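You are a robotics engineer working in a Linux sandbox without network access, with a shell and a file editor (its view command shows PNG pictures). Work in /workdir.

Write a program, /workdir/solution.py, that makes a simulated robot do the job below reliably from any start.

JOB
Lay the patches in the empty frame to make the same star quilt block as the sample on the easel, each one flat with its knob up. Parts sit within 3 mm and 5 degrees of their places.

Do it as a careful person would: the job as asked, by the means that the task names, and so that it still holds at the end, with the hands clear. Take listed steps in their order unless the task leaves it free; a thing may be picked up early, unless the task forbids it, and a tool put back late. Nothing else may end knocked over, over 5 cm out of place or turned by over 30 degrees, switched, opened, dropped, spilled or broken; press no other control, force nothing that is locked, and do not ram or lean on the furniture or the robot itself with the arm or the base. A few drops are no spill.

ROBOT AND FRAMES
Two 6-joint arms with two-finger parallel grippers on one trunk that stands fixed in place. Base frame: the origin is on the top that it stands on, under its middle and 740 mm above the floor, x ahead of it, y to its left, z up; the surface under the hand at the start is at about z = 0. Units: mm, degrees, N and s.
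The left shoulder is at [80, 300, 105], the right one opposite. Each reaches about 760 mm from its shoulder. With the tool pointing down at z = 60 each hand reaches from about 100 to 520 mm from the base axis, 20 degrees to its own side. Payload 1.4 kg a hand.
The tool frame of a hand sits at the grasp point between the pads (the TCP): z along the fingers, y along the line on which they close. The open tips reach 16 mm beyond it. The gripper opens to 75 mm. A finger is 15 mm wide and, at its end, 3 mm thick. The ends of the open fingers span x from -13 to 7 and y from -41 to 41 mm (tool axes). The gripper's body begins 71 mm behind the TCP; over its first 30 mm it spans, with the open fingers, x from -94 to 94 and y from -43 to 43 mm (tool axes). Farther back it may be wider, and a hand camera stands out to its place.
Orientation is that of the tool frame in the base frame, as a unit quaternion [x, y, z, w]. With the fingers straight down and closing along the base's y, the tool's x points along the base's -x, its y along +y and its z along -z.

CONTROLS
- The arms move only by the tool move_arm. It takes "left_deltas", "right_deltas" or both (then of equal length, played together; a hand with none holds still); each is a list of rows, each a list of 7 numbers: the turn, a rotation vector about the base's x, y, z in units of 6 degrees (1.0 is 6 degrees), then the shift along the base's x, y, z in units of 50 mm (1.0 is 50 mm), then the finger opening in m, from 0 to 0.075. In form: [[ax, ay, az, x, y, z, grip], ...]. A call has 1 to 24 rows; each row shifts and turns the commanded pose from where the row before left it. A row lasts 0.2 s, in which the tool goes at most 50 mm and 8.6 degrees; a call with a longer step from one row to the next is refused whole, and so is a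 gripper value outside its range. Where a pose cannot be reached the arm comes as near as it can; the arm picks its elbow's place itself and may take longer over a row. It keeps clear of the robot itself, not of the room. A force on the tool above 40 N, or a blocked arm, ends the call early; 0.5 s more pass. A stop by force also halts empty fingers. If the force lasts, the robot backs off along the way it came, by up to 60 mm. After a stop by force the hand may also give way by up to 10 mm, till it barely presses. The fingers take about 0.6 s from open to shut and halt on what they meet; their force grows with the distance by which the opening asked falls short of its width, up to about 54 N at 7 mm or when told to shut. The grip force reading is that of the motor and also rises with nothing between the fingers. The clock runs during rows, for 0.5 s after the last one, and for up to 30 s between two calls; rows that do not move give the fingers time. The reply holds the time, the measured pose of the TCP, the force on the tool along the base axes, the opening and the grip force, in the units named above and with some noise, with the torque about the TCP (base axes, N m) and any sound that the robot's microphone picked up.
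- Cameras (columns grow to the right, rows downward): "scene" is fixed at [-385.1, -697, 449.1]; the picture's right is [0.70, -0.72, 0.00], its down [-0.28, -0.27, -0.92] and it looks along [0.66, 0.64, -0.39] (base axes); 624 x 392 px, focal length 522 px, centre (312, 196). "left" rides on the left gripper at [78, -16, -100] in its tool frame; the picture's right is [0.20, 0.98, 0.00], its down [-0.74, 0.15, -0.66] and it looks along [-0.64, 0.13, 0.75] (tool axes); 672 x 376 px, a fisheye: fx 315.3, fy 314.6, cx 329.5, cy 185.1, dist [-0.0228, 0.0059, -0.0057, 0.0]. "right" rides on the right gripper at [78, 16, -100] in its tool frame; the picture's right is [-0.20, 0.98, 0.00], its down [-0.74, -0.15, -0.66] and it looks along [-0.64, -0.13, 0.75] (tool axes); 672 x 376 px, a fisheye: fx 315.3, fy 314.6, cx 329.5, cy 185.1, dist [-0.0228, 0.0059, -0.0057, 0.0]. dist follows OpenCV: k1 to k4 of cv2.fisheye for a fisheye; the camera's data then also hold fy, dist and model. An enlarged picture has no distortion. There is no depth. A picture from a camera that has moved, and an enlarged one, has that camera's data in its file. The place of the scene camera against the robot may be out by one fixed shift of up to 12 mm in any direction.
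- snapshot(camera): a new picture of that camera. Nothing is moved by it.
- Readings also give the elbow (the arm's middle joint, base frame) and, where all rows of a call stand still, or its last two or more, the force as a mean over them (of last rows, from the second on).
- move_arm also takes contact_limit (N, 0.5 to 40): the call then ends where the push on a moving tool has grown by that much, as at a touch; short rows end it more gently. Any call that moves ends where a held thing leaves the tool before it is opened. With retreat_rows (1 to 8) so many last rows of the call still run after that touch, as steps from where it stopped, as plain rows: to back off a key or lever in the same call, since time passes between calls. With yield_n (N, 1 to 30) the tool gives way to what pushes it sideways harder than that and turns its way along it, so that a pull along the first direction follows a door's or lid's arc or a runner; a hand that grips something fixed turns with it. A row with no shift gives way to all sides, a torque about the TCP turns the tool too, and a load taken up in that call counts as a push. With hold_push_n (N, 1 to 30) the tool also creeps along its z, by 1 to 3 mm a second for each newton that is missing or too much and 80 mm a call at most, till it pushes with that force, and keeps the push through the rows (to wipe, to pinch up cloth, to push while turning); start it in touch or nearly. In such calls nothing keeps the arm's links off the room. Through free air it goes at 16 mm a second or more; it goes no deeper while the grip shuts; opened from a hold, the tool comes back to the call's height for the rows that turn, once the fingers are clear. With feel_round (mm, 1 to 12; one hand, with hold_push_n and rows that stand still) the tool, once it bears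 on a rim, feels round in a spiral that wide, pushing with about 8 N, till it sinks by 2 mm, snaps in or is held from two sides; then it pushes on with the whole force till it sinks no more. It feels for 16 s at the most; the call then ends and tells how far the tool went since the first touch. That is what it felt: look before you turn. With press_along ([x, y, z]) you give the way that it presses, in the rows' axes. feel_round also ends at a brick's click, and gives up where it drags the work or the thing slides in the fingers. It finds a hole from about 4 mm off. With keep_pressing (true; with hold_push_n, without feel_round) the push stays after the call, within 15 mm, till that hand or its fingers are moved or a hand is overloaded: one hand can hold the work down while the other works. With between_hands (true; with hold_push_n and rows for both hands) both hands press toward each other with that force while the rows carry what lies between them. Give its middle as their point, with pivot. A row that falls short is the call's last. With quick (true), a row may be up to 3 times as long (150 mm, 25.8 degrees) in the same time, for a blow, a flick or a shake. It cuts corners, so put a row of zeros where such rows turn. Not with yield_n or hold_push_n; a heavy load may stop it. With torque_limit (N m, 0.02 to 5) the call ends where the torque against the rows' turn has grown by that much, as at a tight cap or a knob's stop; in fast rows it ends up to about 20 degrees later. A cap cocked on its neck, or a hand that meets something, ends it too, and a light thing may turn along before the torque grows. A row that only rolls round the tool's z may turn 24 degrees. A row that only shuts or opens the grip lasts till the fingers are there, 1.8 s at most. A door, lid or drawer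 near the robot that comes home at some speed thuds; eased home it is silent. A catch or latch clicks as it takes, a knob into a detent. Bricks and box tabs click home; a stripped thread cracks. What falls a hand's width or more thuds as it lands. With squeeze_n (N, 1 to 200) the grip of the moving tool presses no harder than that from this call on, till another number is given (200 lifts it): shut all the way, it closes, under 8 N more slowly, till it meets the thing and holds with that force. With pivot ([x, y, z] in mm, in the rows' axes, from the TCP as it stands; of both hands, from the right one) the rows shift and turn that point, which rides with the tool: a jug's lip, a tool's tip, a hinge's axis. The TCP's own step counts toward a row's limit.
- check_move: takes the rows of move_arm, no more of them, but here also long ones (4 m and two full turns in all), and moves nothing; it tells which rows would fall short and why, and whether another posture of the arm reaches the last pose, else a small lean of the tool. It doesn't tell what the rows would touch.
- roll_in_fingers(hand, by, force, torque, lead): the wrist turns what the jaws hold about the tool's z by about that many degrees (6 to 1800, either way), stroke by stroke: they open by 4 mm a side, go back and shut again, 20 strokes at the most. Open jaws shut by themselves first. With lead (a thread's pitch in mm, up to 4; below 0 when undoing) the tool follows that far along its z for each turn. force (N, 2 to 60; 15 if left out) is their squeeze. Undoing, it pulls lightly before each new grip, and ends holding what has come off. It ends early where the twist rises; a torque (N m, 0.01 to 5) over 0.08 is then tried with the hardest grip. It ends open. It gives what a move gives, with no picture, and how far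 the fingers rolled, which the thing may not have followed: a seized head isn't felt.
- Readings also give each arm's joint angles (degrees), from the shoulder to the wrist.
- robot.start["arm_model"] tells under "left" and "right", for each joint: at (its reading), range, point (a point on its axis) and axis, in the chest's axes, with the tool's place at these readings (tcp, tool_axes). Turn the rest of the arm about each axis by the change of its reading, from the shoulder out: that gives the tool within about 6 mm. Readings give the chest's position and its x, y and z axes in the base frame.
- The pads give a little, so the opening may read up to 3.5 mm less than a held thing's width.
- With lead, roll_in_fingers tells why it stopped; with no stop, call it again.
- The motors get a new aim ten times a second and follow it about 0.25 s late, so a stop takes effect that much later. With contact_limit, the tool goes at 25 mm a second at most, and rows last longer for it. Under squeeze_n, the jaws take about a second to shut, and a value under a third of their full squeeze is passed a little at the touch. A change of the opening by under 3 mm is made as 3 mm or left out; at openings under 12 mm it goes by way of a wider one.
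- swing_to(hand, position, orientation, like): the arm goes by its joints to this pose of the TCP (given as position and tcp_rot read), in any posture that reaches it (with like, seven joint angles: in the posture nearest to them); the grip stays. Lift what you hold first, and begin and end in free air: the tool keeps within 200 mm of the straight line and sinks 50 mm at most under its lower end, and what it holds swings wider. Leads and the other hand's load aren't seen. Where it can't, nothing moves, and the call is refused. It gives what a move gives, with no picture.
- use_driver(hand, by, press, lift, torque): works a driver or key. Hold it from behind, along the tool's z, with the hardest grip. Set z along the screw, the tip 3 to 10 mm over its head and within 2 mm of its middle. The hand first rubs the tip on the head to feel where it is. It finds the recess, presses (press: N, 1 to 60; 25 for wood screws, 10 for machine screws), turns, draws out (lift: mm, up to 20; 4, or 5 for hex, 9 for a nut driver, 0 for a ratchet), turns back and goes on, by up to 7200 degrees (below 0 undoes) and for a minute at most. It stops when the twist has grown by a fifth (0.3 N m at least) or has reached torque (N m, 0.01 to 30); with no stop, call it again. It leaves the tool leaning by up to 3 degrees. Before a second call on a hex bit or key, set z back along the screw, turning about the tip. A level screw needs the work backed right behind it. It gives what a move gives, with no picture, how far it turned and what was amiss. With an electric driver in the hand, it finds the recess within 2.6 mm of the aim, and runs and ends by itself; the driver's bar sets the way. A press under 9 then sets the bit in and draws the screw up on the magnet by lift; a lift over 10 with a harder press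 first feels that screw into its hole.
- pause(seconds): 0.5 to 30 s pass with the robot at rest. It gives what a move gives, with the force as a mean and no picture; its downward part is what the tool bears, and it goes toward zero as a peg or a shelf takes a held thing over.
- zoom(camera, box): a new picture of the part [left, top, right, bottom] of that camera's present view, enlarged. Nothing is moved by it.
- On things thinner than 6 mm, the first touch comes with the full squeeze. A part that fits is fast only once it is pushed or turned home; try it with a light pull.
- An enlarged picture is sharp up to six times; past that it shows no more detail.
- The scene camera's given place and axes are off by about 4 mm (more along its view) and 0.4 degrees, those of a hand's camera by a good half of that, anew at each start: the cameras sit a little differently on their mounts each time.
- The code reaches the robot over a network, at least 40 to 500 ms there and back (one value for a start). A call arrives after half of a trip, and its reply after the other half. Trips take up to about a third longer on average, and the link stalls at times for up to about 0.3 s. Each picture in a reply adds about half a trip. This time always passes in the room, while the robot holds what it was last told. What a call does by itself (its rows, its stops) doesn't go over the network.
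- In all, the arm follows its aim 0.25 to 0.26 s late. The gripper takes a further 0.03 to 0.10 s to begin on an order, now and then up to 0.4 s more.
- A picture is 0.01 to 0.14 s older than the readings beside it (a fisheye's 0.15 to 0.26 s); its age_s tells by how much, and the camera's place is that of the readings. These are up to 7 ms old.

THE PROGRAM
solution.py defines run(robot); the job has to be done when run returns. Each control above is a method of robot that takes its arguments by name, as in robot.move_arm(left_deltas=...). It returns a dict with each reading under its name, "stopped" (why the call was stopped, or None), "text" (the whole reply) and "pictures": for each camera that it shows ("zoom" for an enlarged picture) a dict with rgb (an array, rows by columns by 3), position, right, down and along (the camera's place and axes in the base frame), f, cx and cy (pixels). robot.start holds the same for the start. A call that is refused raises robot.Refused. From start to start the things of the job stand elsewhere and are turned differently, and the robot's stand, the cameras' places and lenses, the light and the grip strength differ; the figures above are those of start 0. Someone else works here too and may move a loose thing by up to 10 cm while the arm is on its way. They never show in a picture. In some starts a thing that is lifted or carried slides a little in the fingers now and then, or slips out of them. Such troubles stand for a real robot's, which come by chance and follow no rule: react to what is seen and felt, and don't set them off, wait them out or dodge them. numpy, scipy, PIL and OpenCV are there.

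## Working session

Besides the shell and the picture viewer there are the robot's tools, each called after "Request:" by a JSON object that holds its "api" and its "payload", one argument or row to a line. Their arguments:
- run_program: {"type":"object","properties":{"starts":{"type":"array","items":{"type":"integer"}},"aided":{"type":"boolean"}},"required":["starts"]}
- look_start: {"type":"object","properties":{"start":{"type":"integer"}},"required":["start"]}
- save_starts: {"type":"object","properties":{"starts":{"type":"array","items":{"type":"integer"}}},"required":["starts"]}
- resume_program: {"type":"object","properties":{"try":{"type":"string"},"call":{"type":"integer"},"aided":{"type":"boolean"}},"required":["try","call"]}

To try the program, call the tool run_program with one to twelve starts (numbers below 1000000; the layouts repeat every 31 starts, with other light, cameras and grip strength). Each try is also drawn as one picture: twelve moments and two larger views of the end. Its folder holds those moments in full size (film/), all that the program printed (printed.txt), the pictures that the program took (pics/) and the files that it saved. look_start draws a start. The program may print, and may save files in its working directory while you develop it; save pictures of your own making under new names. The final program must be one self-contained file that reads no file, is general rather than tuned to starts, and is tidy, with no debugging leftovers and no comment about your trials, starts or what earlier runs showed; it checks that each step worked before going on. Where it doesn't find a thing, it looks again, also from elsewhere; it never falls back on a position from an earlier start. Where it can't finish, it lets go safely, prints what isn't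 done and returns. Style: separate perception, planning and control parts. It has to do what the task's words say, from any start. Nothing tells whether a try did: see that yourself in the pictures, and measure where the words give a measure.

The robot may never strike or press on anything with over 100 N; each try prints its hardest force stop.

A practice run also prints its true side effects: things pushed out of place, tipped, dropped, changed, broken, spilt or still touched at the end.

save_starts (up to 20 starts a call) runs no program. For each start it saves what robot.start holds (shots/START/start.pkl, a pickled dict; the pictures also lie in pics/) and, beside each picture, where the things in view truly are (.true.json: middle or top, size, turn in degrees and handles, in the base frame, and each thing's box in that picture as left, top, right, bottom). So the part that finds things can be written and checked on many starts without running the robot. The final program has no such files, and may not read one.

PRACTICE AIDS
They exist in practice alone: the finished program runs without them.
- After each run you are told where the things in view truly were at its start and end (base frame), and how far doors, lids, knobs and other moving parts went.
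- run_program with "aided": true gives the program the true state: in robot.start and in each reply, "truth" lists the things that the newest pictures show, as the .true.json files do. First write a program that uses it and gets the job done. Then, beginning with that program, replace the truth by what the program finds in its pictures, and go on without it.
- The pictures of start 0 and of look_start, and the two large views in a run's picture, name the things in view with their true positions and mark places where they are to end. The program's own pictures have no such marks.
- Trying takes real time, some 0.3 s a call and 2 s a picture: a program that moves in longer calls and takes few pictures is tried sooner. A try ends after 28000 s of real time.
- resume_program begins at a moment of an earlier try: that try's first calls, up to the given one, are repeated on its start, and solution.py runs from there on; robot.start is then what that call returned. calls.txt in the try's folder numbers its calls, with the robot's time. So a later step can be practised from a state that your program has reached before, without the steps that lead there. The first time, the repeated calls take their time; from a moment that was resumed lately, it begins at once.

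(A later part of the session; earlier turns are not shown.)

```bash
cd /workdir; cat src/c_see.py src/d_find.py
```

```text
# ======================================================================================
# Perception: pictures, and fitting a shape to its edges
# ======================================================================================

# Hue and its tolerance in degrees, then the least and the greatest strength of the tint.
COLOURS = {"centre": (30, 20, 0.3, 9), "corner": (84, 18, 0.17, 9), "large": (0, 180, 0, 0.22),
           "blue": (268, 35, 0.2, 9), "green": (140, 28, 0.18, 9), "knob": (58, 34, 0.1, 9),
           "frame": (54, 18, 0.22, 9), "any": (0, 180, 0.2, 9)}


class Picture:
    """An undistorted picture of a hand camera, with the camera's pose as read and as believed."""

    def __init__(self, shot, arm, tool, opening):
        self.lab = cv2.cvtColor(shot["rgb"].astype(np.float32) / 255, cv2.COLOR_RGB2LAB)
        self.lab = cv2.GaussianBlur(self.lab, (0, 0), 0.7)
        self.cast = np.zeros(2)
        tints = self.tints(self.lab[::8, ::8].reshape(-1, 3))
        self.cast = np.median(tints[np.linalg.norm(tints, axis=1) < 0.3], axis=0)
        self.focal = shot["f"]
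        self.centre = np.array([shot["cx"], shot["cy"]]) - 0.5
        axes = Rotation.from_matrix(np.c_[shot["right"], shot["down"], shot["along"]])
        self.read = self.pose = pose_of(axes.as_matrix(), shot["position"])
        self.arm, self.joints, self.reading = arm, arm.solve(tool), tool
        self.hidden = np.zeros(self.lab.shape[:2], np.uint8)
        for side, part in itertools.product((-1, 1), FINGER):
            self.hide(apply(tool, (part + [0, opening / 2, 0]) * [1, side, 1]))
        self.hide(apply(tool, HAND_BODY))
        self.recalibrate()

    def recalibrate(self):
        self.pose = self.arm.camera_pose(self.joints, self.read)
        self.tool = self.arm.correction(self.joints) @ self.reading

    @property
    def eye(self):
        return self.pose[:3, 3]

    def tints(self, colours):
        """Colourfulness as a 2-vector that does not depend on brightness or the camera's cast."""
        return colours[..., 1:] / (colours[..., :1] + 16) - self.cast

    def has_colour(self, colours, name, faint=False):
        tints = self.tints(colours)
        hue, width, weakest, strongest = COLOURS[name]
        strength = np.linalg.norm(tints, axis=-1)
        off = abs(wrap(np.arctan2(tints[..., 1], tints[..., 0]) / DEG - hue, 360))
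        weakest = 0.5 * weakest if faint else weakest
        return (off <= width) & (strength >= weakest) & (strength < strongest)

    def to_camera(self, points):
        return (points - self.eye) @ self.pose[:3, :3]

    def project(self, points):
        seen = self.to_camera(points)
        return self.focal * seen[..., :2] / np.maximum(seen[..., 2:], 1.0) + self.centre

    def hide(self, corners):
        hull = cv2.convexHull(self.project(corners).round().astype(np.int32))
        cv2.fillConvexPoly(self.hidden, hull, 1)

    def sample(self, pixels):
        """The colours at these pixels, and which of them are in the picture and not hidden."""
        flat = pixels.reshape(-1, pixels.shape[-2], 2).astype(np.float32)
        colours = cv2.remap(self.lab, flat, None, cv2.INTER_LINEAR, borderMode=cv2.BORDER_REPLICATE)
        hidden = cv2.remap(self.hidden, flat, None, cv2.INTER_NEAREST, borderValue=1)
        return colours.reshape(*pixels.shape[:-1], 3), hidden.reshape(pixels.shape[:-1]) == 0

    def colours_at(self, points, things=()):
        """The colours of those points that are in plain view."""
        if not len(points):
            return np.zeros((0, 3))
        colours, shown = self.sample(self.project(points))
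        return colours[shown & ~covered(self.eye, points, things)]

    def from_above(self, plane, half, step=1.0):
        """Colours and visibility on a square of a plane; rows follow its y and columns its x."""
        size = len(np.arange(-half, half + step / 2, step))
        points = apply(plane, at_height(grid(half, step), 0)).reshape(size, size, 3)
        return self.sample(self.project(points))


def covered(eye, points, things):
    """Which points lie behind a solid of these things, seen from the eye."""
    result = np.zeros(len(points), bool)
    rays = (points - eye) / np.linalg.norm(points - eye, axis=1)[:, None]
    for thing in things:
        aside = np.linalg.norm(np.cross(rays, thing.pose[:3, 3] - eye), axis=1)
        near = np.flatnonzero(aside < thing.shape.radius + 2)
        local = inverse(thing.pose)
        start = apply(local, points[near])
        way = apply(local, eye) - start
        for solid in thing.shape.solids if len(near) else ():
            gap, rate = solid[:, 3] - start @ solid[:, :3].T, way @ solid[:, :3].T
            crossing = gap / np.where(abs(rate) < 1e-9, 1e-9, rate)
            enters = np.where(rate <= -1e-9, crossing, 0).max(1)
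            leaves = np.where(rate > -1e-9, crossing, 1).min(1)
            result[near] |= leaves - enters > 0.004
    return result


OUTLINE, CREASE, FOOT = range(3)


def edge_points(eye, thing, others):
    """Wall, role, place, outward direction and visibility of points along a thing's edges."""
    shape, local_eye, lines = thing.shape, apply(inverse(thing.pose), eye), []
    for wall, (start, end, normal, foot) in enumerate(shape.walls):
        length = np.linalg.norm(end - start)
        shares = np.linspace(1.5, length - 1.5, int(np.clip(length / 2, 20, 70))) / length
        line = start + shares[:, None] * (end - start)
        # The edges are rounded: each is seen where the line of sight grazes it.
        sight = np.array([(local_eye[:2] - start) @ normal, local_eye[2] - shape.top])
        grazed = np.array([sight[1], -sight[0]]) / np.linalg.norm(sight)
        seen = [(OUTLINE, shape.top - shape.rounding, grazed)] if sight[0] <= 0 else [
            (CREASE, shape.top - shape.rounding, [0.7, 0.7]), (FOOT, foot + shape.rounding, grazed)]
        for role, z, (out, up) in seen:
            points = at_height(line + shape.rounding * (out - 1) * normal, z + shape.rounding * up)
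            lines.append(np.c_[np.tile([wall, role, *normal, 0], (len(line), 1)), points])
    lines = np.vstack(lines)
    points, outward = apply(thing.pose, lines[:, 5:]), lines[:, 2:5] @ thing.pose[:3, :3].T
    shown = ~covered(eye, points + 0.8 * outward, [thing]) & ~covered(eye, points, others)
    if thing.kind == "frame":
        # A patch beside a rail stands higher, and its edge outshines the rail's.
        for other in others:
            shown &= outside_by(other.shape.outline, apply(inverse(other.pose), points)) > 4
    return lines[:, 0].astype(int), lines[:, 1].astype(int), points, outward, shown


class Edges:
    """Points on the visible edges of things that move as one with the first of them."""

    def __init__(self, picture, parts, others):
        each = [edge_points(picture.eye, part, [o for o in (*parts, *others) if o is not part])
                for part in parts]
        wall, self.role, points, outward, shown = map(np.concatenate, zip(*each))
        self.part = np.repeat(np.arange(len(parts)), [len(lines[0]) for lines in each])
        self.wall, self.local = wall + 8 * self.part, apply(inverse(parts[0].pose), points)
        up = parts[0].pose[:3, 2]
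        pixels = picture.project(points)
        along = picture.project(points + np.cross(up, outward)) - pixels
        normals = along[:, ::-1] * [1, -1] / (np.linalg.norm(along, axis=1)[:, None] + 1e-9)
        across = ((picture.project(points + outward) - pixels) * normals).sum(1)
        self.normals = normals * np.sign(across)[:, None]
        self.side_width = abs(((picture.project(points + 6 * up) - pixels) * normals).sum(1))
        shown &= picture.sample(pixels)[1] & (picture.to_camera(points)[:, 2] > 20)
        self.shown = shown[(self.role != FOOT) & (self.part == 0)].mean()
        for name in ("part", "wall", "role", "local", "normals", "side_width"):
            setattr(self, name, getattr(self, name)[shown])
        self.picture = picture
        self.move_to(parts[0].pose)

    def move_to(self, pose):
        """Set the points' pixels, and their slopes: pixels along the normal per step of the pose."""
        picture, points = self.picture, apply(pose, self.local)
        seen = picture.to_camera(points)
        self.pixels = picture.project(points)
        self.scale = picture.focal / seen[:, 2]
        depth = -(self.normals * seen[:, :2]).sum(1) / seen[:, 2]
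        shift = (np.c_[self.normals, depth] * self.scale[:, None]) @ picture.pose[:3, :3].T
        self.slopes = np.c_[shift, np.cross(points - pose[:3, 3], shift)]

    def profiles(self, offsets):
        """Colours across each edge at these pixel offsets, and which of them are in plain view."""
        across = self.pixels[:, None] + offsets[..., None] * self.normals[:, None]
        along = (self.normals[:, ::-1] * [1, -1] * np.maximum(0.5 * self.scale, 1)[:, None])[:, None]
        colours, shown = self.picture.sample(across)
        mean = (colours + sum(self.picture.sample(across + k * along)[0] for k in (-1, 1))) / 3
        return mean, cv2.erode(shown.astype(np.uint8), np.ones((1, 5), np.uint8)) > 0


def likeness(colours, samples):
    """How well colours match a set of sample colours."""
    weights = np.array([1 / 6.0, 1 / 3.0, 1 / 3.0], np.float32)
    a, b = (colours * weights).reshape(-1, 3), (samples[::len(samples) // 100 + 1] * weights)
    squares = (a ** 2).sum(1)[:, None] + (b ** 2).sum(1) - 2 * a @ b.T
    return (1 / (1 + np.maximum(squares, 0) / 3) ** 3).mean(1).reshape(colours.shape[:-1])


def doubt(across, height, tilt, turn, ray=None, depth=0.0):
    """A covariance for a step of a pose: level and upright mm, degrees, and mm along a ray."""
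    spread = np.diag(np.square([across, across, height, tilt * DEG, tilt * DEG, turn * DEG]) + 1e-10)
    if ray is not None:
        spread[:3, :3] += np.outer(ray, ray) * depth ** 2 / (ray @ ray)
    return spread


@dataclass
class Fit:
    pose: np.ndarray
    information: np.ndarray   # what the edges alone tell about a step of the pose
    support: float            # the share of the visible outline that lies on an edge
    shown: float              # the share of the outline that is in view


def align(picture, parts, spread, others):
    """Search the poses that the spread allows for the best match of edges and colours."""
    edges, half = Edges(picture, parts, others), 30
    if len(edges.local) < 12:
        return None
    index = np.arange(-half, half + 1)
    reach = 2.5 * np.sqrt(np.einsum("ij,jk,ik->i", edges.slopes, spread, edges.slopes)) + 4
    step = np.maximum(reach / half, 0.4)
    colours, shown = edges.profiles(index * step[:, None])
    outer, odds = edges.role != CREASE, np.zeros(shown.shape)
    for number, part in enumerate(parts):
        own = edges.part == number
        face = picture.colours_at(apply(part.pose, part.shape.face), [*parts, *others])
        if part.kind == "frame":
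            face = face[picture.has_colour(face, "frame")]
        around = colours[own, -10::3][shown[own, -10::3]]
        if min(len(face), len(around)) >= 5:
            inside, outside = (likeness(colours[own], samples) + 1e-4 for samples in (face, around))
            odds[own] = np.clip(np.log(inside / outside) / 2, -1, 1)
    odds *= shown * (step / edges.scale)[:, None]
    intrudes = np.cumsum(np.minimum(odds, 0), 1)
    spills = np.cumsum(np.maximum(odds, 0)[:, ::-1], 1)[:, ::-1]
    region = intrudes * (edges.role != FOOT)[:, None] - spills * outer[:, None]
    change = np.linalg.norm(np.gradient(colours, axis=1), axis=2) * shown
    change /= np.minimum(step, 1.5)[:, None]
    evidence = change / (change + 3.0) + 0.5 * np.maximum(region, -4.0)

    # Many random poses slide toward the nearest evidence, which is sharpened as they go.
    rng, rows = np.random.default_rng(0), np.arange(len(evidence))
    root = np.linalg.cholesky(spread)
    slopes = edges.slopes @ root / step[:, None]
    appeal = np.exp(5 * (evidence - evidence.max(1, keepdims=True))) + 1e-6
    tries = np.zeros((1, 6))

    def columns():
        return np.clip(np.rint(tries @ slopes.T).astype(int) + half, 0, 2 * half)

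    for blur, fresh in ((7.0, 40), (4.0, 80), (2.5, 160), (1.5, 0), (1.0, 0)):
        tries = np.vstack([tries, 1.2 * rng.standard_normal((fresh, 6))])
        kernel = np.exp(-0.5 * ((index[:, None] - index) / blur) ** 2)
        wanted = (appeal * index) @ kernel / (appeal @ kernel)
        gain = np.linalg.solve(slopes.T @ slopes + 2 * blur ** 2 * np.eye(6), slopes.T)
        for _ in range(4):
            tries = wanted[rows, columns()] @ gain.T
    smooth = cv2.GaussianBlur(evidence, (0, 0), 0.7, sigmaY=1e-3)
    score = smooth[rows, columns()].sum(1) - 0.7 * (tries ** 2).sum(1)
    return nudged(parts[0].pose, root @ tries[score.argmax()])


def refine(picture, parts, prior, spread, others):
    """Settle a nearly right pose on the nearest edges, to a fraction of a pixel."""
    edges, pose = Edges(picture, parts, others), parts[0].pose
    if len(edges.local) < 12:
        return None
    offsets, rows = np.arange(-10, 11) * 0.5, np.arange(len(edges.local))
    line, top = edges.wall * 3 + edges.role, edges.role != FOOT
    per_line = np.bincount(line)[line]
    stiffness = np.linalg.inv(spread)
    for width in (2.0, 1.5, 1.2):
        colours, shown = edges.profiles(np.tile(offsets, (len(rows), 1)))
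        change = np.linalg.norm(np.gradient(colours, axis=1), axis=2)
        # A top ends where its colour is first left; the far side of a seam does not count.
        away = np.linalg.norm(colours - colours[:, 1:4].mean(1, keepdims=True), axis=2)
        change[top] = np.maximum(np.gradient(away, axis=1), 0.01)[top]
        # Blur mixes light, not lightness, so the true edge lies toward the brighter side.
        light = colours[..., 0] + 16
        change *= 2 * shown * light / light.mean(1, keepdims=True)
        before, here, after = change[:, :-2], change[:, 1:-1], change[:, 2:]
        peaks = (here > before) & (here >= after) & (before > 0) & (after > 0)
        nearest = (peaks * here * np.exp(-0.5 * (offsets[1:-1] / width) ** 2)).argmax(1)
        a, b, c = before[rows, nearest], here[rows, nearest], after[rows, nearest]
        found = offsets[nearest + 1] + np.clip(0.25 * (a - c) / (a - 2 * b + c - 1e-9), -0.5, 0.5)
        strength = peaks[rows, nearest] * b ** 2 / (b ** 2 + 1.5 ** 2)
        # A side seen nearly edge-on merges its two edges into one.
        clear = np.where(edges.role == OUTLINE, 1, np.clip(edges.side_width / 4, 0.1, 1))
        weight = strength * clear * 20.0 / np.maximum(per_line, 15)
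        step, offset = np.zeros(6), difference(pose, prior)
        for _ in range(4):
            miss = found - edges.slopes @ step
            weighted = edges.slopes.T * weight / (1 + (2 * miss / width) ** 2) ** 2
            information = weighted @ edges.slopes
            step = np.linalg.solve(information + stiffness, weighted @ found - stiffness @ offset)
< truncated lines 279-327 >
...========================================================================
# Perception: finding things, and calibrating the arms on them
# ======================================================================================

@dataclass(eq=False)
class Sighting:
    """A thing as one picture shows it, kept in the camera's axes."""
    picture: Picture
    kind: str
    in_camera: np.ndarray
    root: np.ndarray          # turns a step of that pose into standard deviations
    thing: Thing = None

    @classmethod
    def of(cls, picture, kind, found):
        ray = found.pose[:3, 3] - picture.eye
        bias = doubt(0.4, 0.4, 0.3, 0.2) if kind == "frame" else doubt(
            0.5, 0.5, 2.0, 1.0, ray, 0.02 * np.linalg.norm(ray))
        spread = np.linalg.inv(found.information + 1e-6 * np.eye(6)) + bias
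        root = np.linalg.inv(np.linalg.cholesky(spread)) @ np.kron(np.eye(2), picture.pose[:3, :3])
        return cls(picture, kind, inverse(picture.pose) @ found.pose, root)

    @property
    def range(self):
        return np.linalg.norm(self.in_camera[:3, 3])

    @property
    def on_table(self):
        """The level pose on the table that lies on this line of sight."""
        pose, eye = self.picture.pose @ self.in_camera, self.picture.eye
        top = apply(pose, [0, 0, THICKNESS])
        place = eye + (top - eye) * (eye[2] - THICKNESS) / max(eye[2] - top[2], 1.0)
        return flat_pose(place[0], place[1], yaw_of(pose))


def hull_of(points):
    return cv2.convexHull(np.asarray(points, np.float32))[:, 0]


def middle_of(hull):
    moments = cv2.moments(hull)
    return np.array([moments["m10"], moments["m01"]]) / max(moments["m00"], 1e-6)


def match_outline(blob, kind, eye):
    """The overlap and pose with which a patch best casts this outline on the plane of its top."""
    shape, middle, best = SHAPES[kind], middle_of(blob), (0.0, None)
    shrink = (eye[2] - THICKNESS) / (eye[2] - 0.3 * THICKNESS)
    for yaw in np.arange(0, shape.period, 6 * DEG):
        top = shape.outline @ rot([0, 0, yaw])[:2, :2].T + middle
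        hull = hull_of(np.vstack([top, eye[:2] + (top - eye[:2]) * shrink]))
        area, offset = cv2.contourArea(hull), middle_of(hull) - middle
        scale = np.sqrt(cv2.contourArea(blob) / area)
        if not 0.72 < scale < 1.35:
            continue
        sized = np.float32((blob - middle) / scale + middle + offset)
        shared = cv2.intersectConvexConvex(hull, sized)[0] / area
        if best[0] < shared <= 1:
            best = shared, flat_pose(*(middle - offset), yaw)
    return best


def patch_blobs(picture, reach, step=1.25):
    """Convex outlines of patch-coloured spots on the table, with the kinds that they may be."""
    ahead = picture.pose[:2, 2] / max(np.hypot(*picture.pose[:2, 2]), 1e-6)
    middle = picture.eye[:2] + 0.25 * reach * ahead
    colours, shown = picture.from_above(flat_pose(*middle, 0, THICKNESS), 0.85 * reach, step)
    light = colours[..., 0] + 16
    around = np.where(shown, light, np.percentile(light, 30)).astype(np.uint8)
    contrast = light / cv2.medianBlur(around, 2 * int(55 / step) + 1)
    layers = [(picture.has_colour(colours, kind), [kind]) for kind in COUNTS if kind != "large"]
    layers += [(picture.has_colour(colours, "large") & (contrast > least), ["large"])
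               for least in (1.35, 1.15)]
    layers.append(((contrast > 1.25) | picture.has_colour(colours, "any"), list(COUNTS)))
    for mask, kinds in layers:
        mask = cv2.morphologyEx(np.uint8(mask & shown), cv2.MORPH_CLOSE, np.ones((3, 3), np.uint8))
        mask = cv2.morphologyEx(mask, cv2.MORPH_OPEN, np.ones((2, 2), np.uint8))
        for contour in cv2.findContours(mask, cv2.RETR_EXTERNAL, cv2.CHAIN_APPROX_SIMPLE)[0]:
            hull = hull_of(contour[:, 0] * step + middle - 0.85 * reach)
            if 500 < cv2.contourArea(hull) < 17000 and (
                    np.linalg.norm(middle_of(hull) - picture.eye[:2]) < reach):
                yield hull, kinds


def looks_like(picture, patch, others=(), knob=True):
    """Whether the face has the colour of its kind and a knob stands on it."""
    face = picture.colours_at(apply(patch.pose, patch.shape.face), [patch, *others])
    least = 0.2 if patch.shape is POINT else 0.35
    if picture.has_colour(face, patch.kind, faint=True).sum() < max(least * len(face), 4):
        return False
    wood = picture.colours_at(apply(patch.pose, at_height(circle(2.5), KNOB_TOP - 4)))
    return not knob or picture.has_colour(wood, "knob", faint=True).sum() > max(len(wood) / 2, 2)


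def find_patches(picture, reach=340.0, tilt=4.0):
    """Sightings of all loose patches within reach of the camera's foot."""
    sightings = []
    for blob, kinds in patch_blobs(picture, reach):
        if any(cv2.pointPolygonTest(blob, tuple(s.on_table[:2, 3]), False) > 0 for s in sightings):
            continue
        fits = []
        for kind in kinds:
            shared, pose = match_outline(blob, kind, picture.eye)
            if shared > 0.8 and looks_like(picture, Thing(kind, pose), knob=False):
                ray = pose[:3, 3] - picture.eye
                spread = doubt(2.0, 1.0, tilt, 6.0, ray, 0.015 * tilt * np.linalg.norm(ray))
                found = fit(picture, Thing(kind, pose), spread)
                if found and found.support > 0.75 and found.shown > 0.7 and looks_like(
                        picture, Thing(kind, found.pose)):
                    fits.append((kind, found))
        if fits:
            sightings.append(Sighting.of(picture, *max(fits, key=lambda pair: pair[1].support)))
    return sightings


def is_same(thing, kind, pose, gate):
    turned = abs(wrap(yaw_of(pose) - yaw_of(thing.pose), thing.shape.period))
    return thing.kind == kind and distance(thing.pose, pose) < gate and turned < 20 * DEG


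def group(sightings, gate):
    """Tell which sightings show the same thing; the gate is a share of their range."""
    things = []
    for sighting in sorted(sightings, key=lambda s: s.range):
        pose = sighting.on_table
        same = [t for t in things if is_same(t, sighting.kind, pose, gate * sighting.range)]
        if not same:
            same = [Thing(sighting.kind, pose)]
            things += same
        sighting.thing = min(same, key=lambda t: distance(t.pose, pose))
    return things


def adjust(arms, things, sightings, rounds=5):
    """Fit the arms' errors, each picture's own play and the things' places to all sightings."""
    pictures = list(dict.fromkeys(s.picture for s in sightings))
    play = np.r_[[0.9] * 3, [0.25 * DEG] * 3]
    sizes, places = [], {}
    for owners, size in ((arms, Kinematics.ERROR_SIZES), (pictures, play), (things, [1e3] * 3)):
        for owner in owners:
            places[owner] = slice(len(sizes), len(sizes) + len(size))
            sizes += list(size)
    values, stiffness = np.zeros(len(sizes)), 1 / np.square(sizes)
    for arm in arms:
        values[places[arm]] = arm.errors
    for round_ in range(rounds):
        by_errors = {}
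        for picture in pictures:
            picture.recalibrate()
            by_errors[picture] = np.array([
                difference(picture.arm.camera_pose(picture.joints, picture.read,
                                                   picture.arm.errors + step), picture.pose)
                for step in np.eye(len(Kinematics.ERROR_SIZES)) * 1e-3]).T * 1e3
            picture.pose = nudged(picture.pose, values[places[picture]])
        normal, pull = np.diag(stiffness), -stiffness * values
        for s in sightings:
            seen, pose = s.picture.pose @ s.in_camera, s.thing.pose
            turn = yaw_of(seen) - yaw_of(pose)
            pose = pose @ flat_pose(0, 0, turn - wrap(turn, s.thing.shape.period))
            whiten = s.root @ np.kron(np.eye(2), s.picture.pose[:3, :3].T)
            by_camera = -np.eye(6)
            by_camera[:3, 3:] = -np.cross(np.eye(3), seen[:3, 3] - s.picture.eye).T
            slopes = np.zeros((6, len(sizes)))
            slopes[:, places[s.thing]] = whiten[:, [0, 1, 5]]
            slopes[:, places[s.picture]] = whiten @ by_camera
            slopes[:, places[s.picture.arm]] = whiten @ by_camera @ by_errors[s.picture]
            miss = whiten @ difference(seen, pose)
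            weight = 1 / (1 + miss @ miss / (12 + 400 / 5 ** round_))
            normal += weight * slopes.T @ slopes
            pull += weight * slopes.T @ miss
        step = np.linalg.solve(normal, pull)
        values += step
        for arm in arms:
            arm.errors = values[places[arm]].copy()
        for thing in things:
            x, y, yaw = step[places[thing]]
            thing.pose, values[places[thing]] = nudged(thing.pose, np.array([x, y, 0, 0, 0, yaw])), 0
    for picture in pictures:
        picture.recalibrate()
        picture.pose = nudged(picture.pose, values[places[picture]])


MAP = flat_pose(250, 0, 0)
MAP_HALF, MAP_STEP = 800.0, 4.0


def table_views(pictures, z, reach):
    """For each picture, its colours on the map of the table and where they count."""
    places = grid(MAP_HALF, MAP_STEP) + MAP[:2, 3]
    for picture in pictures:
        colours, shown = picture.from_above(raised(MAP, z), MAP_HALF, MAP_STEP)
        near = np.linalg.norm(places - picture.eye[:2], axis=1).reshape(shown.shape) < reach
        yield picture, colours, shown & near


def find_frame(pictures):
    """The rough pose of the brown square with a pale inside, or None."""
    votes = brown = pale = 0
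    for picture, colours, shown in table_views(pictures, RAIL_TOP, 380):
        votes = votes + shown
        brown = brown + (shown & picture.has_colour(colours, "frame"))
        pale = pale + (shown & picture.has_colour(colours, "large"))
    brown, pale = (np.float32(count / np.maximum(votes, 1)) for count in (brown, pale))
    points, best = grid(172, MAP_STEP), (0.35, None)
    for yaw in np.arange(-45, 45, 3) * DEG:
        ring = abs(points @ rot([0, 0, yaw])[:2, :2]).max(1).reshape(int(len(points) ** 0.5), -1)
        rails, inside = (ring > INNER) & (ring < OUTER), ring < INNER - 5
        beyond = (ring > OUTER + 5) & (ring < OUTER + 14)
        score = cv2.filter2D(brown, -1, np.float32(rails / rails.sum() - beyond / beyond.sum() / 2))
        score -= 1 - cv2.filter2D(pale, -1, np.float32(inside / inside.sum()))
        _, top, _, place = cv2.minMaxLoc(score)
        if top > best[0]:
            best = top, flat_pose(*(np.array(place) * MAP_STEP - MAP_HALF + MAP[:2, 3]), yaw)
    return best[1]


def chart(arms, pictures):
    """Calibrate the arms on the pictures; give the frame (or None) and the loose patches."""
    for tilt, gates in ((4.0, (0.22, 0.14, 0.08)), (1.0, (0.08, 0.06))):
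        sightings = [s for picture in pictures for s in find_patches(picture, tilt=tilt)]
        for gate in gates:
            chosen = [s for s in sightings if gate < 0.2 or s.range < 290]
            adjust(arms, group(chosen, gate), chosen)
            for picture in set(pictures) - {s.picture for s in chosen}:
                picture.recalibrate()
    frame = Thing("frame", find_frame(pictures))
    if frame.pose is None:
        frame = None
    for picture in pictures if frame else ():
        if distance(picture.pose, frame.pose) < 380:
            found = fit(picture, frame, doubt(3.5, 3.0, 1.0, 1.5))
            if found and found.support > 0.8 and found.shown > 0.35:
                sightings.append(Sighting.of(picture, "frame", found))
    things = group(sightings, 0.07)
    adjust(arms, things, sightings)
    things.sort(key=lambda thing: -sum(1 / s.range for s in sightings if s.thing is thing))
    frame = next((thing for thing in things if thing.kind == "frame"), None)
    patches = []
    for thing in things:
        alike = sum(patch.kind == thing.kind for patch in patches)
        if alike < COUNTS.get(thing.kind, 0) and all(
                distance(thing.pose, patch.pose) > 25 for patch in patches):
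            patches.append(thing)
    return frame, patches


def red_squares(picture):
    """Poses of the red squares in a picture, with x toward their upper side."""
    red = np.uint8(picture.has_colour(picture.lab, "centre") & (picture.hidden == 0))
    red = cv2.morphologyEx(red, cv2.MORPH_OPEN, np.ones((3, 3), np.uint8))
    lens = np.array([[picture.focal, 0, picture.centre[0]], [0, picture.focal, picture.centre[1]],
                     [0, 0, 1]])
    for contour in cv2.findContours(red, cv2.RETR_EXTERNAL, cv2.CHAIN_APPROX_SIMPLE)[0]:
        hull = cv2.convexHull(contour)
        corners = cv2.approxPolyDP(hull, 0.05 * cv2.arcLength(hull, True), True)
        if cv2.contourArea(hull) < 500 or len(corners) != 4:
            continue
        model = at_height(SHAPES["centre"].outline, THICKNESS)
        _, turns, places, _ = cv2.solvePnPGeneric(model, np.float64(corners[::-1]), lens, None,
                                                  flags=cv2.SOLVEPNP_IPPE)
        for turn, place in zip(turns, places):
            pose = picture.pose @ pose_of(rot(turn), place[:, 0])
            quarters = [pose @ flat_pose(0, 0, k * np.pi / 2) for k in range(4)]
            yield max(quarters, key=lambda quarter: quarter[2, 0])


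def read_sample(picture):
    """The sample's pose, and how blue (1) or green (-1) each of its places looks; or None."""
    best, most = None, 7
    for pose in red_squares(picture):
        if not (20 * DEG < tilt_of(pose) < 100 * DEG and pose[2, 3] > 50):
            continue
        pose, votes, agreeing = pose @ flat_pose(0, 0, 0, -FLOOR), [], 0
        for kind, place in star_places():
            patch = Thing(kind or "blue", pose @ place)
            face = patch.shape.face[outside_by(patch.shape.outline, patch.shape.face) < -4]
            colours = picture.colours_at(apply(patch.pose, face), [patch])
            blue, green, own = (picture.has_colour(colours, name, faint=True).sum() / len(face)
                                for name in ("blue", "green", kind or "any"))
            votes.append(int(blue > 0.08 + 4 * green) - int(green > 0.08 + 4 * blue))
            agreeing += own > 0.3 if kind else abs(votes[-1])
        if agreeing > most:
            best, most = (pose, np.array(votes)), agreeing
    return best


def bare_table(pictures, patches):
    """Where on the map the table is bare, or will be once these patches are taken."""
    votes = plain = 0
    for picture, colours, shown in table_views(pictures, 0, 300):
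        grey = shown & (np.linalg.norm(picture.tints(colours), axis=-1) < 0.13)
        if grey.any():
            light = colours[..., 0] + 16
            votes, plain = votes + shown, plain + (grey & (light < 1.45 * np.median(light[grey])))
    bare = cv2.medianBlur(np.uint8(plain > 0.5 * votes), 5)
    for patch in patches:
        place = ((patch.pose[:2, 3] - MAP[:2, 3] + MAP_HALF) / MAP_STEP).round().astype(int)
        cv2.circle(bare, place.tolist(), int((patch.shape.radius + 12) / MAP_STEP), 1, -1)
    return bare
```

```bash
cd /workdir; cat src/e_plan.py src/f_control.py
```

```text
# ======================================================================================
# Planning
# ======================================================================================

GRIP_YAWS = np.arange(0, 360, 5) * DEG
GRIP_LEANS = np.arange(-30, 41, 5) * DEG
PINCH = np.array([1.0, 0.0, 11.0])     # where the middle of a knob lies between the pads
FINGERTIP = np.array([[7.0, 0, 16], [-3, 0, 16], [-13, 0, 6]])
# Points on the gripper's body, then on the fingers' roots and the camera.
HAND_POINTS = np.array([*itertools.product((-96, -55, -15, 20), (-58, 0, 58), (-75, -130)),
                        *itertools.product((-30, 8), (-25, 25), (-35,)),
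                        *itertools.product((90,), (-28, 0, 28), (-70, -115))], float)


def grip_pose(yaw, lean):
    """The tool in the axes of the patch that it takes, with the fingertips just over the face."""
    turn = tool_turn(yaw, lean)
    place = -turn @ PINCH
    place[2] = THICKNESS + 2.5 - (FINGERTIP @ turn[2]).min()
    return pose_of(turn, place)


GRIPS = np.array([[grip_pose(yaw, lean) for lean in GRIP_LEANS] for yaw in GRIP_YAWS])


def awkwardness(arm, tools, solids, precise=False):
    """A cost for each of these tool poses, laid out as GRIPS; infinite where one can't be used."""
    lifted = tools.copy()
    lifted[..., 2, 3] += 22 if precise else 8
    room = np.minimum(*(arm.room(arm.solve(t) - arm.errors[:6]) for t in (tools, lifted))) / DEG
    points = np.einsum("...ij,pj->...pi", tools[..., :3, :3], HAND_POINTS) + tools[..., None, :3, 3]
    x, y, z = np.moveaxis(points, -1, 0)
    trunk = np.hypot(x, y) - np.where(z < 65, 50, 26)
    shoulders = np.linalg.norm([x - arm.base[0] + 30, abs(y) - abs(arm.base[1]),
                                np.maximum(z - 110, 0)], axis=0) - 73
    others = [(points @ solid[:, :3].T - solid[:, 3]).max(-1) for solid in solids]
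    clear = np.min([trunk, shoulders, z - KNOB_TOP, *others], 0).min(-1)
    cost = (np.maximum(14 - room, 0) / 6) ** 2 + (np.maximum(25 - clear, 0) / 8) ** 2
    cost += (GRIP_LEANS / DEG / (7 if precise else 16)) ** 2
    return np.where((room > 2.0) & (clear > 3.0), cost, np.inf)


def easel_solid(sample):
    """Half-spaces round the easel that holds the sample."""
    solid = prism(square(135) - [25, 0], -250, 35)
    normals = solid[:, :3] @ sample[:3, :3].T
    return np.c_[normals, solid[:, 3] + normals @ sample[:3, 3]]


@dataclass(eq=False)
class Place:
    """A place of the block; its pose and that of the patch laid there are in the frame's axes."""
    kind: str
    pose: np.ndarray
    laid: np.ndarray = None
    tries: int = 0

    @property
    def outward(self):
        """Toward the rails that its patch is laid against, which leaves room for the inner ones."""
        return np.r_[np.sign(self.pose[:2, 3]) * (abs(self.pose[:2, 3]) > 1.4 * CELL), 0]

    def is_off(self, shift, turn):
        """Whether its patch is more than so many mm or degrees from where it belongs."""
        twist = wrap(yaw_of(self.laid) - yaw_of(self.pose), SHAPES[self.kind].period)
        return distance(self.laid, self.pose) > shift or abs(twist) > turn * DEG


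@dataclass(eq=False)
class Move:
    """One arm carrying one patch, to its place or to a spot from which it is taken anew."""
    cost: float
    arm: Kinematics
    patch: Thing
    grip: np.ndarray
    goal: np.ndarray
    place: Place = None


def turned(costs, steps):
    """The grip costs on the same patch turned by so many steps of GRIP_YAWS."""
    return np.roll(costs, -steps, axis=0)


class Planner:
    """Chooses which arm takes which patch by which grip, with a stop on the way where needed."""

    RELAY_COST = 9.0

    def __init__(self, arms):
        self.arms = arms
        self.solids, self.failures = [], []

    def avoid(self, arm, tool):
        self.failures.append((arm, tool))

    def costs(self, arm, pose, precise=False, grips=GRIPS):
        tools = pose @ grips
        costs = awkwardness(arm, tools, self.solids, precise)
        for failed_arm, tool in self.failures:
            if failed_arm is arm and distance(tool, pose) < 30:
                alike = (tools[..., :3, :3] * tool[:3, :3]).sum((-1, -2))
                costs = costs + 12 * np.exp((alike - 3) / (25 * DEG) ** 2)
        return costs

    def views(self, spot, count, back):
        """Arms and tool poses that look at a spot from so far back, each from another side."""
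        pose, grips = flat_pose(*spot, 0), GRIPS @ pose_of(place=(0, 0, -back))
        costs = np.array([self.costs(arm, pose, grips=grips) + np.linalg.norm(spot - arm.base) / 50
                          for arm in self.arms])
        for _ in range(count if np.isfinite(costs.min()) else 0):
            arm, yaw, lean = np.unravel_index(costs.argmin(), costs.shape)
            yield self.arms[arm], pose @ grips[yaw, lean]
            costs += 12 * np.exp(-(wrap(GRIP_YAWS - GRIP_YAWS[yaw]) / (70 * DEG)) ** 2)[:, None]

    def endings(self, arm, frame, places):
        """Each way for a patch to end at one of the places, with the costs of its grips."""
        for place in places:
            costs, period = self.costs(arm, frame.pose @ place.pose, True), SHAPES[place.kind].period
            for yaw in np.arange(0, 2 * np.pi - 0.1, period):
                steps = round(yaw / GRIP_YAWS[1])
                yield place, place.pose @ flat_pose(0, 0, yaw), turned(costs, steps)

    def choose(self, frame, patches, places, spots):
        """The next move toward laying one of the patches, or None; spots(kind) are free spots."""
        endings = {arm: list(self.endings(arm, frame, places)) for arm in self.arms}
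        picks = {(arm, patch): self.costs(arm, patch.pose) for arm in self.arms for patch in patches}
        moves = [self.cheapest(pick + lay, arm, patch, goal, place)
                 for (arm, patch), pick in picks.items()
                 for place, goal, lay in endings[arm] if place.kind == patch.kind]
        if all(move.cost > self.RELAY_COST for move in moves):
            for kind in dict.fromkeys(patch.kind for patch in patches):
                lays = {arm: np.min([lay for place, _, lay in endings[arm] if place.kind == kind]
                                    or [0], 0) for arm in self.arms}
                own = {key: pick for key, pick in picks.items() if key[1].kind == kind}
                moves += self.relays(own, lays, spots(kind))
        moves = [move for move in moves if np.isfinite(move.cost)]
        return min(moves, key=lambda move: move.cost, default=None)

    def parking(self, arm, pose, grip, spots):
        """Where the arm can most easily put down the patch that it holds at this pose, or None."""
        index = np.unravel_index(abs(GRIPS - grip).sum((-1, -2)).argmin(), GRIPS.shape[:2])
        best = np.inf, None
        for spot in spots:
            costs = turned(self.costs(arm, flat_pose(*spot, 0)), index[0])[:, index[1]]
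            cost = costs.min() + distance(pose, flat_pose(*spot, 0)) / 100
            if cost < best[0]:
                best = cost, flat_pose(*spot, GRIP_YAWS[costs.argmin()])
        return best[1]

    def relays(self, picks, lays, spots):
        for spot in spots:
            level = {arm: self.costs(arm, flat_pose(*spot, 0)) for arm in self.arms}
            for steps in range(0, len(GRIP_YAWS), 3):
                there = {arm: turned(costs, steps) for arm, costs in level.items()}
                onward = self.RELAY_COST + min((there[arm] + lays[arm]).min() for arm in self.arms)
                for (arm, patch), pick in picks.items() if np.isfinite(onward) else ():
                    way = distance(patch.pose, flat_pose(*spot, 0)) / 300
                    yield self.cheapest(pick + there[arm] + onward + way, arm, patch,
                                        flat_pose(*spot, GRIP_YAWS[steps]))

    @staticmethod
    def cheapest(costs, arm, patch, goal, place=None):
        index = np.unravel_index(costs.argmin(), costs.shape)
        return Move(costs[index], arm, patch, GRIPS[index], goal, place)


def footprint(thing):
    return apply(thing.pose, at_height(thing.shape.outline, 0))[:, :2]


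def gap_between(one, other, shifts=np.zeros(2)):
    """The gap between two convex outlines, the first shifted; below zero where they overlap."""
    gaps = []
    for first, second, sign in ((one, other, -1), (other, one, 1)):
        starts, _, normals = sides(first)
        apart = (second @ normals.T - (starts * normals).sum(1)).min(0)
        gaps.append((apart + sign * shifts @ normals.T).max(-1))
    return np.maximum(*gaps)


def roomiest(patch, neighbours):
    """The pose in the frame, near the patch's own, that is well clear of neighbours and rails."""
    outline, shifts = footprint(patch), grid(2.0, 0.1)
    gaps = [gap_between(outline, footprint(other), shifts) for other in neighbours]
    gaps += list(INNER - abs(outline + shifts[:, None]).max(1).T)
    tightness = (np.maximum(2.0 - np.array(gaps), 0) ** 3).sum(0) + 0.05 * (shifts ** 2).sum(1)
    return shifted(patch.pose, np.r_[shifts[tightness.argmin()], 0])


def overlap(one, other):
    return gap_between(footprint(one), footprint(other)) < -3


def free_spots(bare, arms, things, kind):
    """Spots of bare table, clear of the robot and of these things, that take such a patch."""
    radius = SHAPES[kind].radius
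    room = cv2.distanceTransform(np.uint8(bare), cv2.DIST_L2, 5)[::8, ::8].ravel() * MAP_STEP
    spots = (grid(MAP_HALF, 8 * MAP_STEP) + MAP[:2, 3])[room > radius + 15]
    spots = spots[spots[:, 0] > arms[0].base[0] + 60 + radius]
    spots = spots[np.min([np.linalg.norm(spots - arm.base, axis=1) for arm in arms], 0) < 430]
    for thing in things:
        spots = spots[outside_by(footprint(thing), spots) > radius + 14]
    return spots

# ======================================================================================
# Control
# ======================================================================================

WIDE, MIDDLE, NEAR = [60, 0, 600, 300], [90, 0, 570, 300], [190, 0, 470, 260]
AHEAD = [140, 0, 520, 220]
CRUISE_HEIGHT, CRUISE_RADIUS = 90.0, 400.0
SQUEEZE, OPEN = 38.0, 26.0
LAG_LIMIT = np.r_[9.0, 9.0, 16.0, [3.5 * DEG] * 3]
MISS_WEIGHTS = np.r_[1.0, 1.0, 0.3, 15.0, 15.0, 35.0]
SIDEWAYS = np.r_[1.0, 1.0, 0.0, 0.0, 0.0, 1.0]


class Trouble(Exception):
    """A step did not work out; the job looks again and carries on."""


def size_of(miss):
    """One figure, about in mm, for a miss in place and turn."""
    return np.linalg.norm(miss * MISS_WEIGHTS)


class Arm(Kinematics):
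    """Moves one hand. Poses given to it are true ones; aim and reading are the motors' own."""

    def __init__(self, robot, hand):
        super().__init__(robot.start, hand)
        self.robot, self.hand = robot, hand
        self.take_readings(robot.start)
        self.aim, self.goal, self.grip = self.reading, self.reading, 75.0
        self.lag = np.zeros(6)

    def take_readings(self, reply):
        turn = Rotation.from_quat(reply[self.hand + "_tcp_rot"]).as_matrix()
        self.reading = pose_of(turn, reply[self.hand + "_position"])
        self.opening = reply[self.hand + "_grip_width"]

    @property
    def pose(self):
        return self.correction(self.solve(self.reading)) @ self.reading

    @property
    def holds(self):
        return self.grip == 0 and 7 < self.opening < 15

    def send(self, aims, **options):
        """Play these aims, one to a row."""
        for first in range(0, len(aims), 24):
            rows, aim = [], self.aim
            for target in aims[first:first + 24]:
                step = difference(target, aim)
                step[:3] = step[:3].round(1)
                aim = nudged(aim, step)
                rows.append([*(step[3:] / (6 * DEG)), *(step[:3] / 50), self.grip / 1000])
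            try:
                reply = self.robot.move_arm(**{self.hand + "_deltas": rows}, **options)
            except self.robot.Refused as refusal:
                raise Trouble(f"a move was refused: {refusal}") from None
            self.take_readings(reply)
            self.aim = aim
            #D note('send', self.hand, len(rows), difference(self.reading, aim) * UN, self.opening, reply['stopped'], [k for k in reply if 'reach' in k or 'sound' in k])
            if reply["stopped"] or any("out of reach" in key for key in reply):
                #D note(reply['text'])
                self.aim = nudged(self.reading, self.lag)
                raise Trouble(f"the {self.hand} arm stopped: {reply['stopped'] or 'out of reach'}")

    def follow(self, waypoints, speed):
        """Pass through these aims on arcs about the arm's axis, at so many mm a row."""
        aims, here = [], self.to_polar(self.aim)
        for there in map(self.to_polar, waypoints):
            change = abs(there - here)
            length = np.linalg.norm([change[0] * max(here[1], there[1]), change[1], change[2]])
            turn = change[0] + np.linalg.norm(change[3:])
            count = int(max(length / speed, turn / (6.5 * DEG))) + 1
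            aims += [self.eased(self.from_polar(here + (there - here) * (k + 1) / count))
                     for k in range(count)]
            here = there
        self.send(aims + aims[-1:])

    def go(self, *poses, speed=30.0):
        self.follow([nudged(self.reading_for(pose), self.lag) for pose in poses], speed)

    def travel(self, pose, height=CRUISE_HEIGHT):
        """Go to a pose over the top of everything that lies on the table."""
        start, goal = self.to_polar(self.pose), self.to_polar(pose)
        self.goal, way = pose, []
        for end in (start, goal):
            high = np.r_[end[:2], max(end[2], height), end[3:]]
            way.append([high, np.r_[end[0], np.clip(end[1], 170, CRUISE_RADIUS), high[2:]]])
        if distance(self.pose, pose) < 100:
            way = [way[0][:1], way[1][:1]]
        self.go(*map(self.from_polar, way[0] + way[1][::-1]), pose)

    def come_down(self, pose, drop, press=0.0):
        """Come down on a pose from above, which leaves the joints' friction the same each time."""
        self.go(raised(pose, drop), raised(pose, -press), speed=4.0)

    def settle(self, pose, within, drop=7.0):
        """Come down on a pose in free air until the readings agree with it."""
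        for _ in range(4):
            self.come_down(pose, drop)
            miss = difference(self.eased(self.reading_for(pose)), self.reading)
            #D note('settle', miss * UN)
            if np.linalg.norm(miss[:3]) > 20:
                raise Trouble(f"the {self.hand} arm does not get to its goal")
            self.lag = np.clip(self.lag + 0.8 * miss, -LAG_LIMIT, LAG_LIMIT)
            if size_of(miss) < within:
                break

    def set_down(self, drop, push):
        """Go down till what is held rests; just before, bear sideways by the push and then ease it."""
        low, end = raised(self.aim, 3 - drop), raised(self.aim, -2 - drop)
        way = [low, shifted(low, push), shifted(end, push)] if push.any() else []
        self.follow([*way, shifted(end, 0.45 * push)], 3.0)

    def rise(self, by):
        self.follow([raised(self.aim, by)], 6.0)

    def set_grip(self, opening):
        self.grip = opening
        self.send([self.aim] * 3, squeeze_n=SQUEEZE)

    def look(self, box):
        shot = self.robot.zoom(camera=self.hand, box=box)["pictures"]["zoom"]
        return Picture(shot, self, self.reading, self.opening)
```

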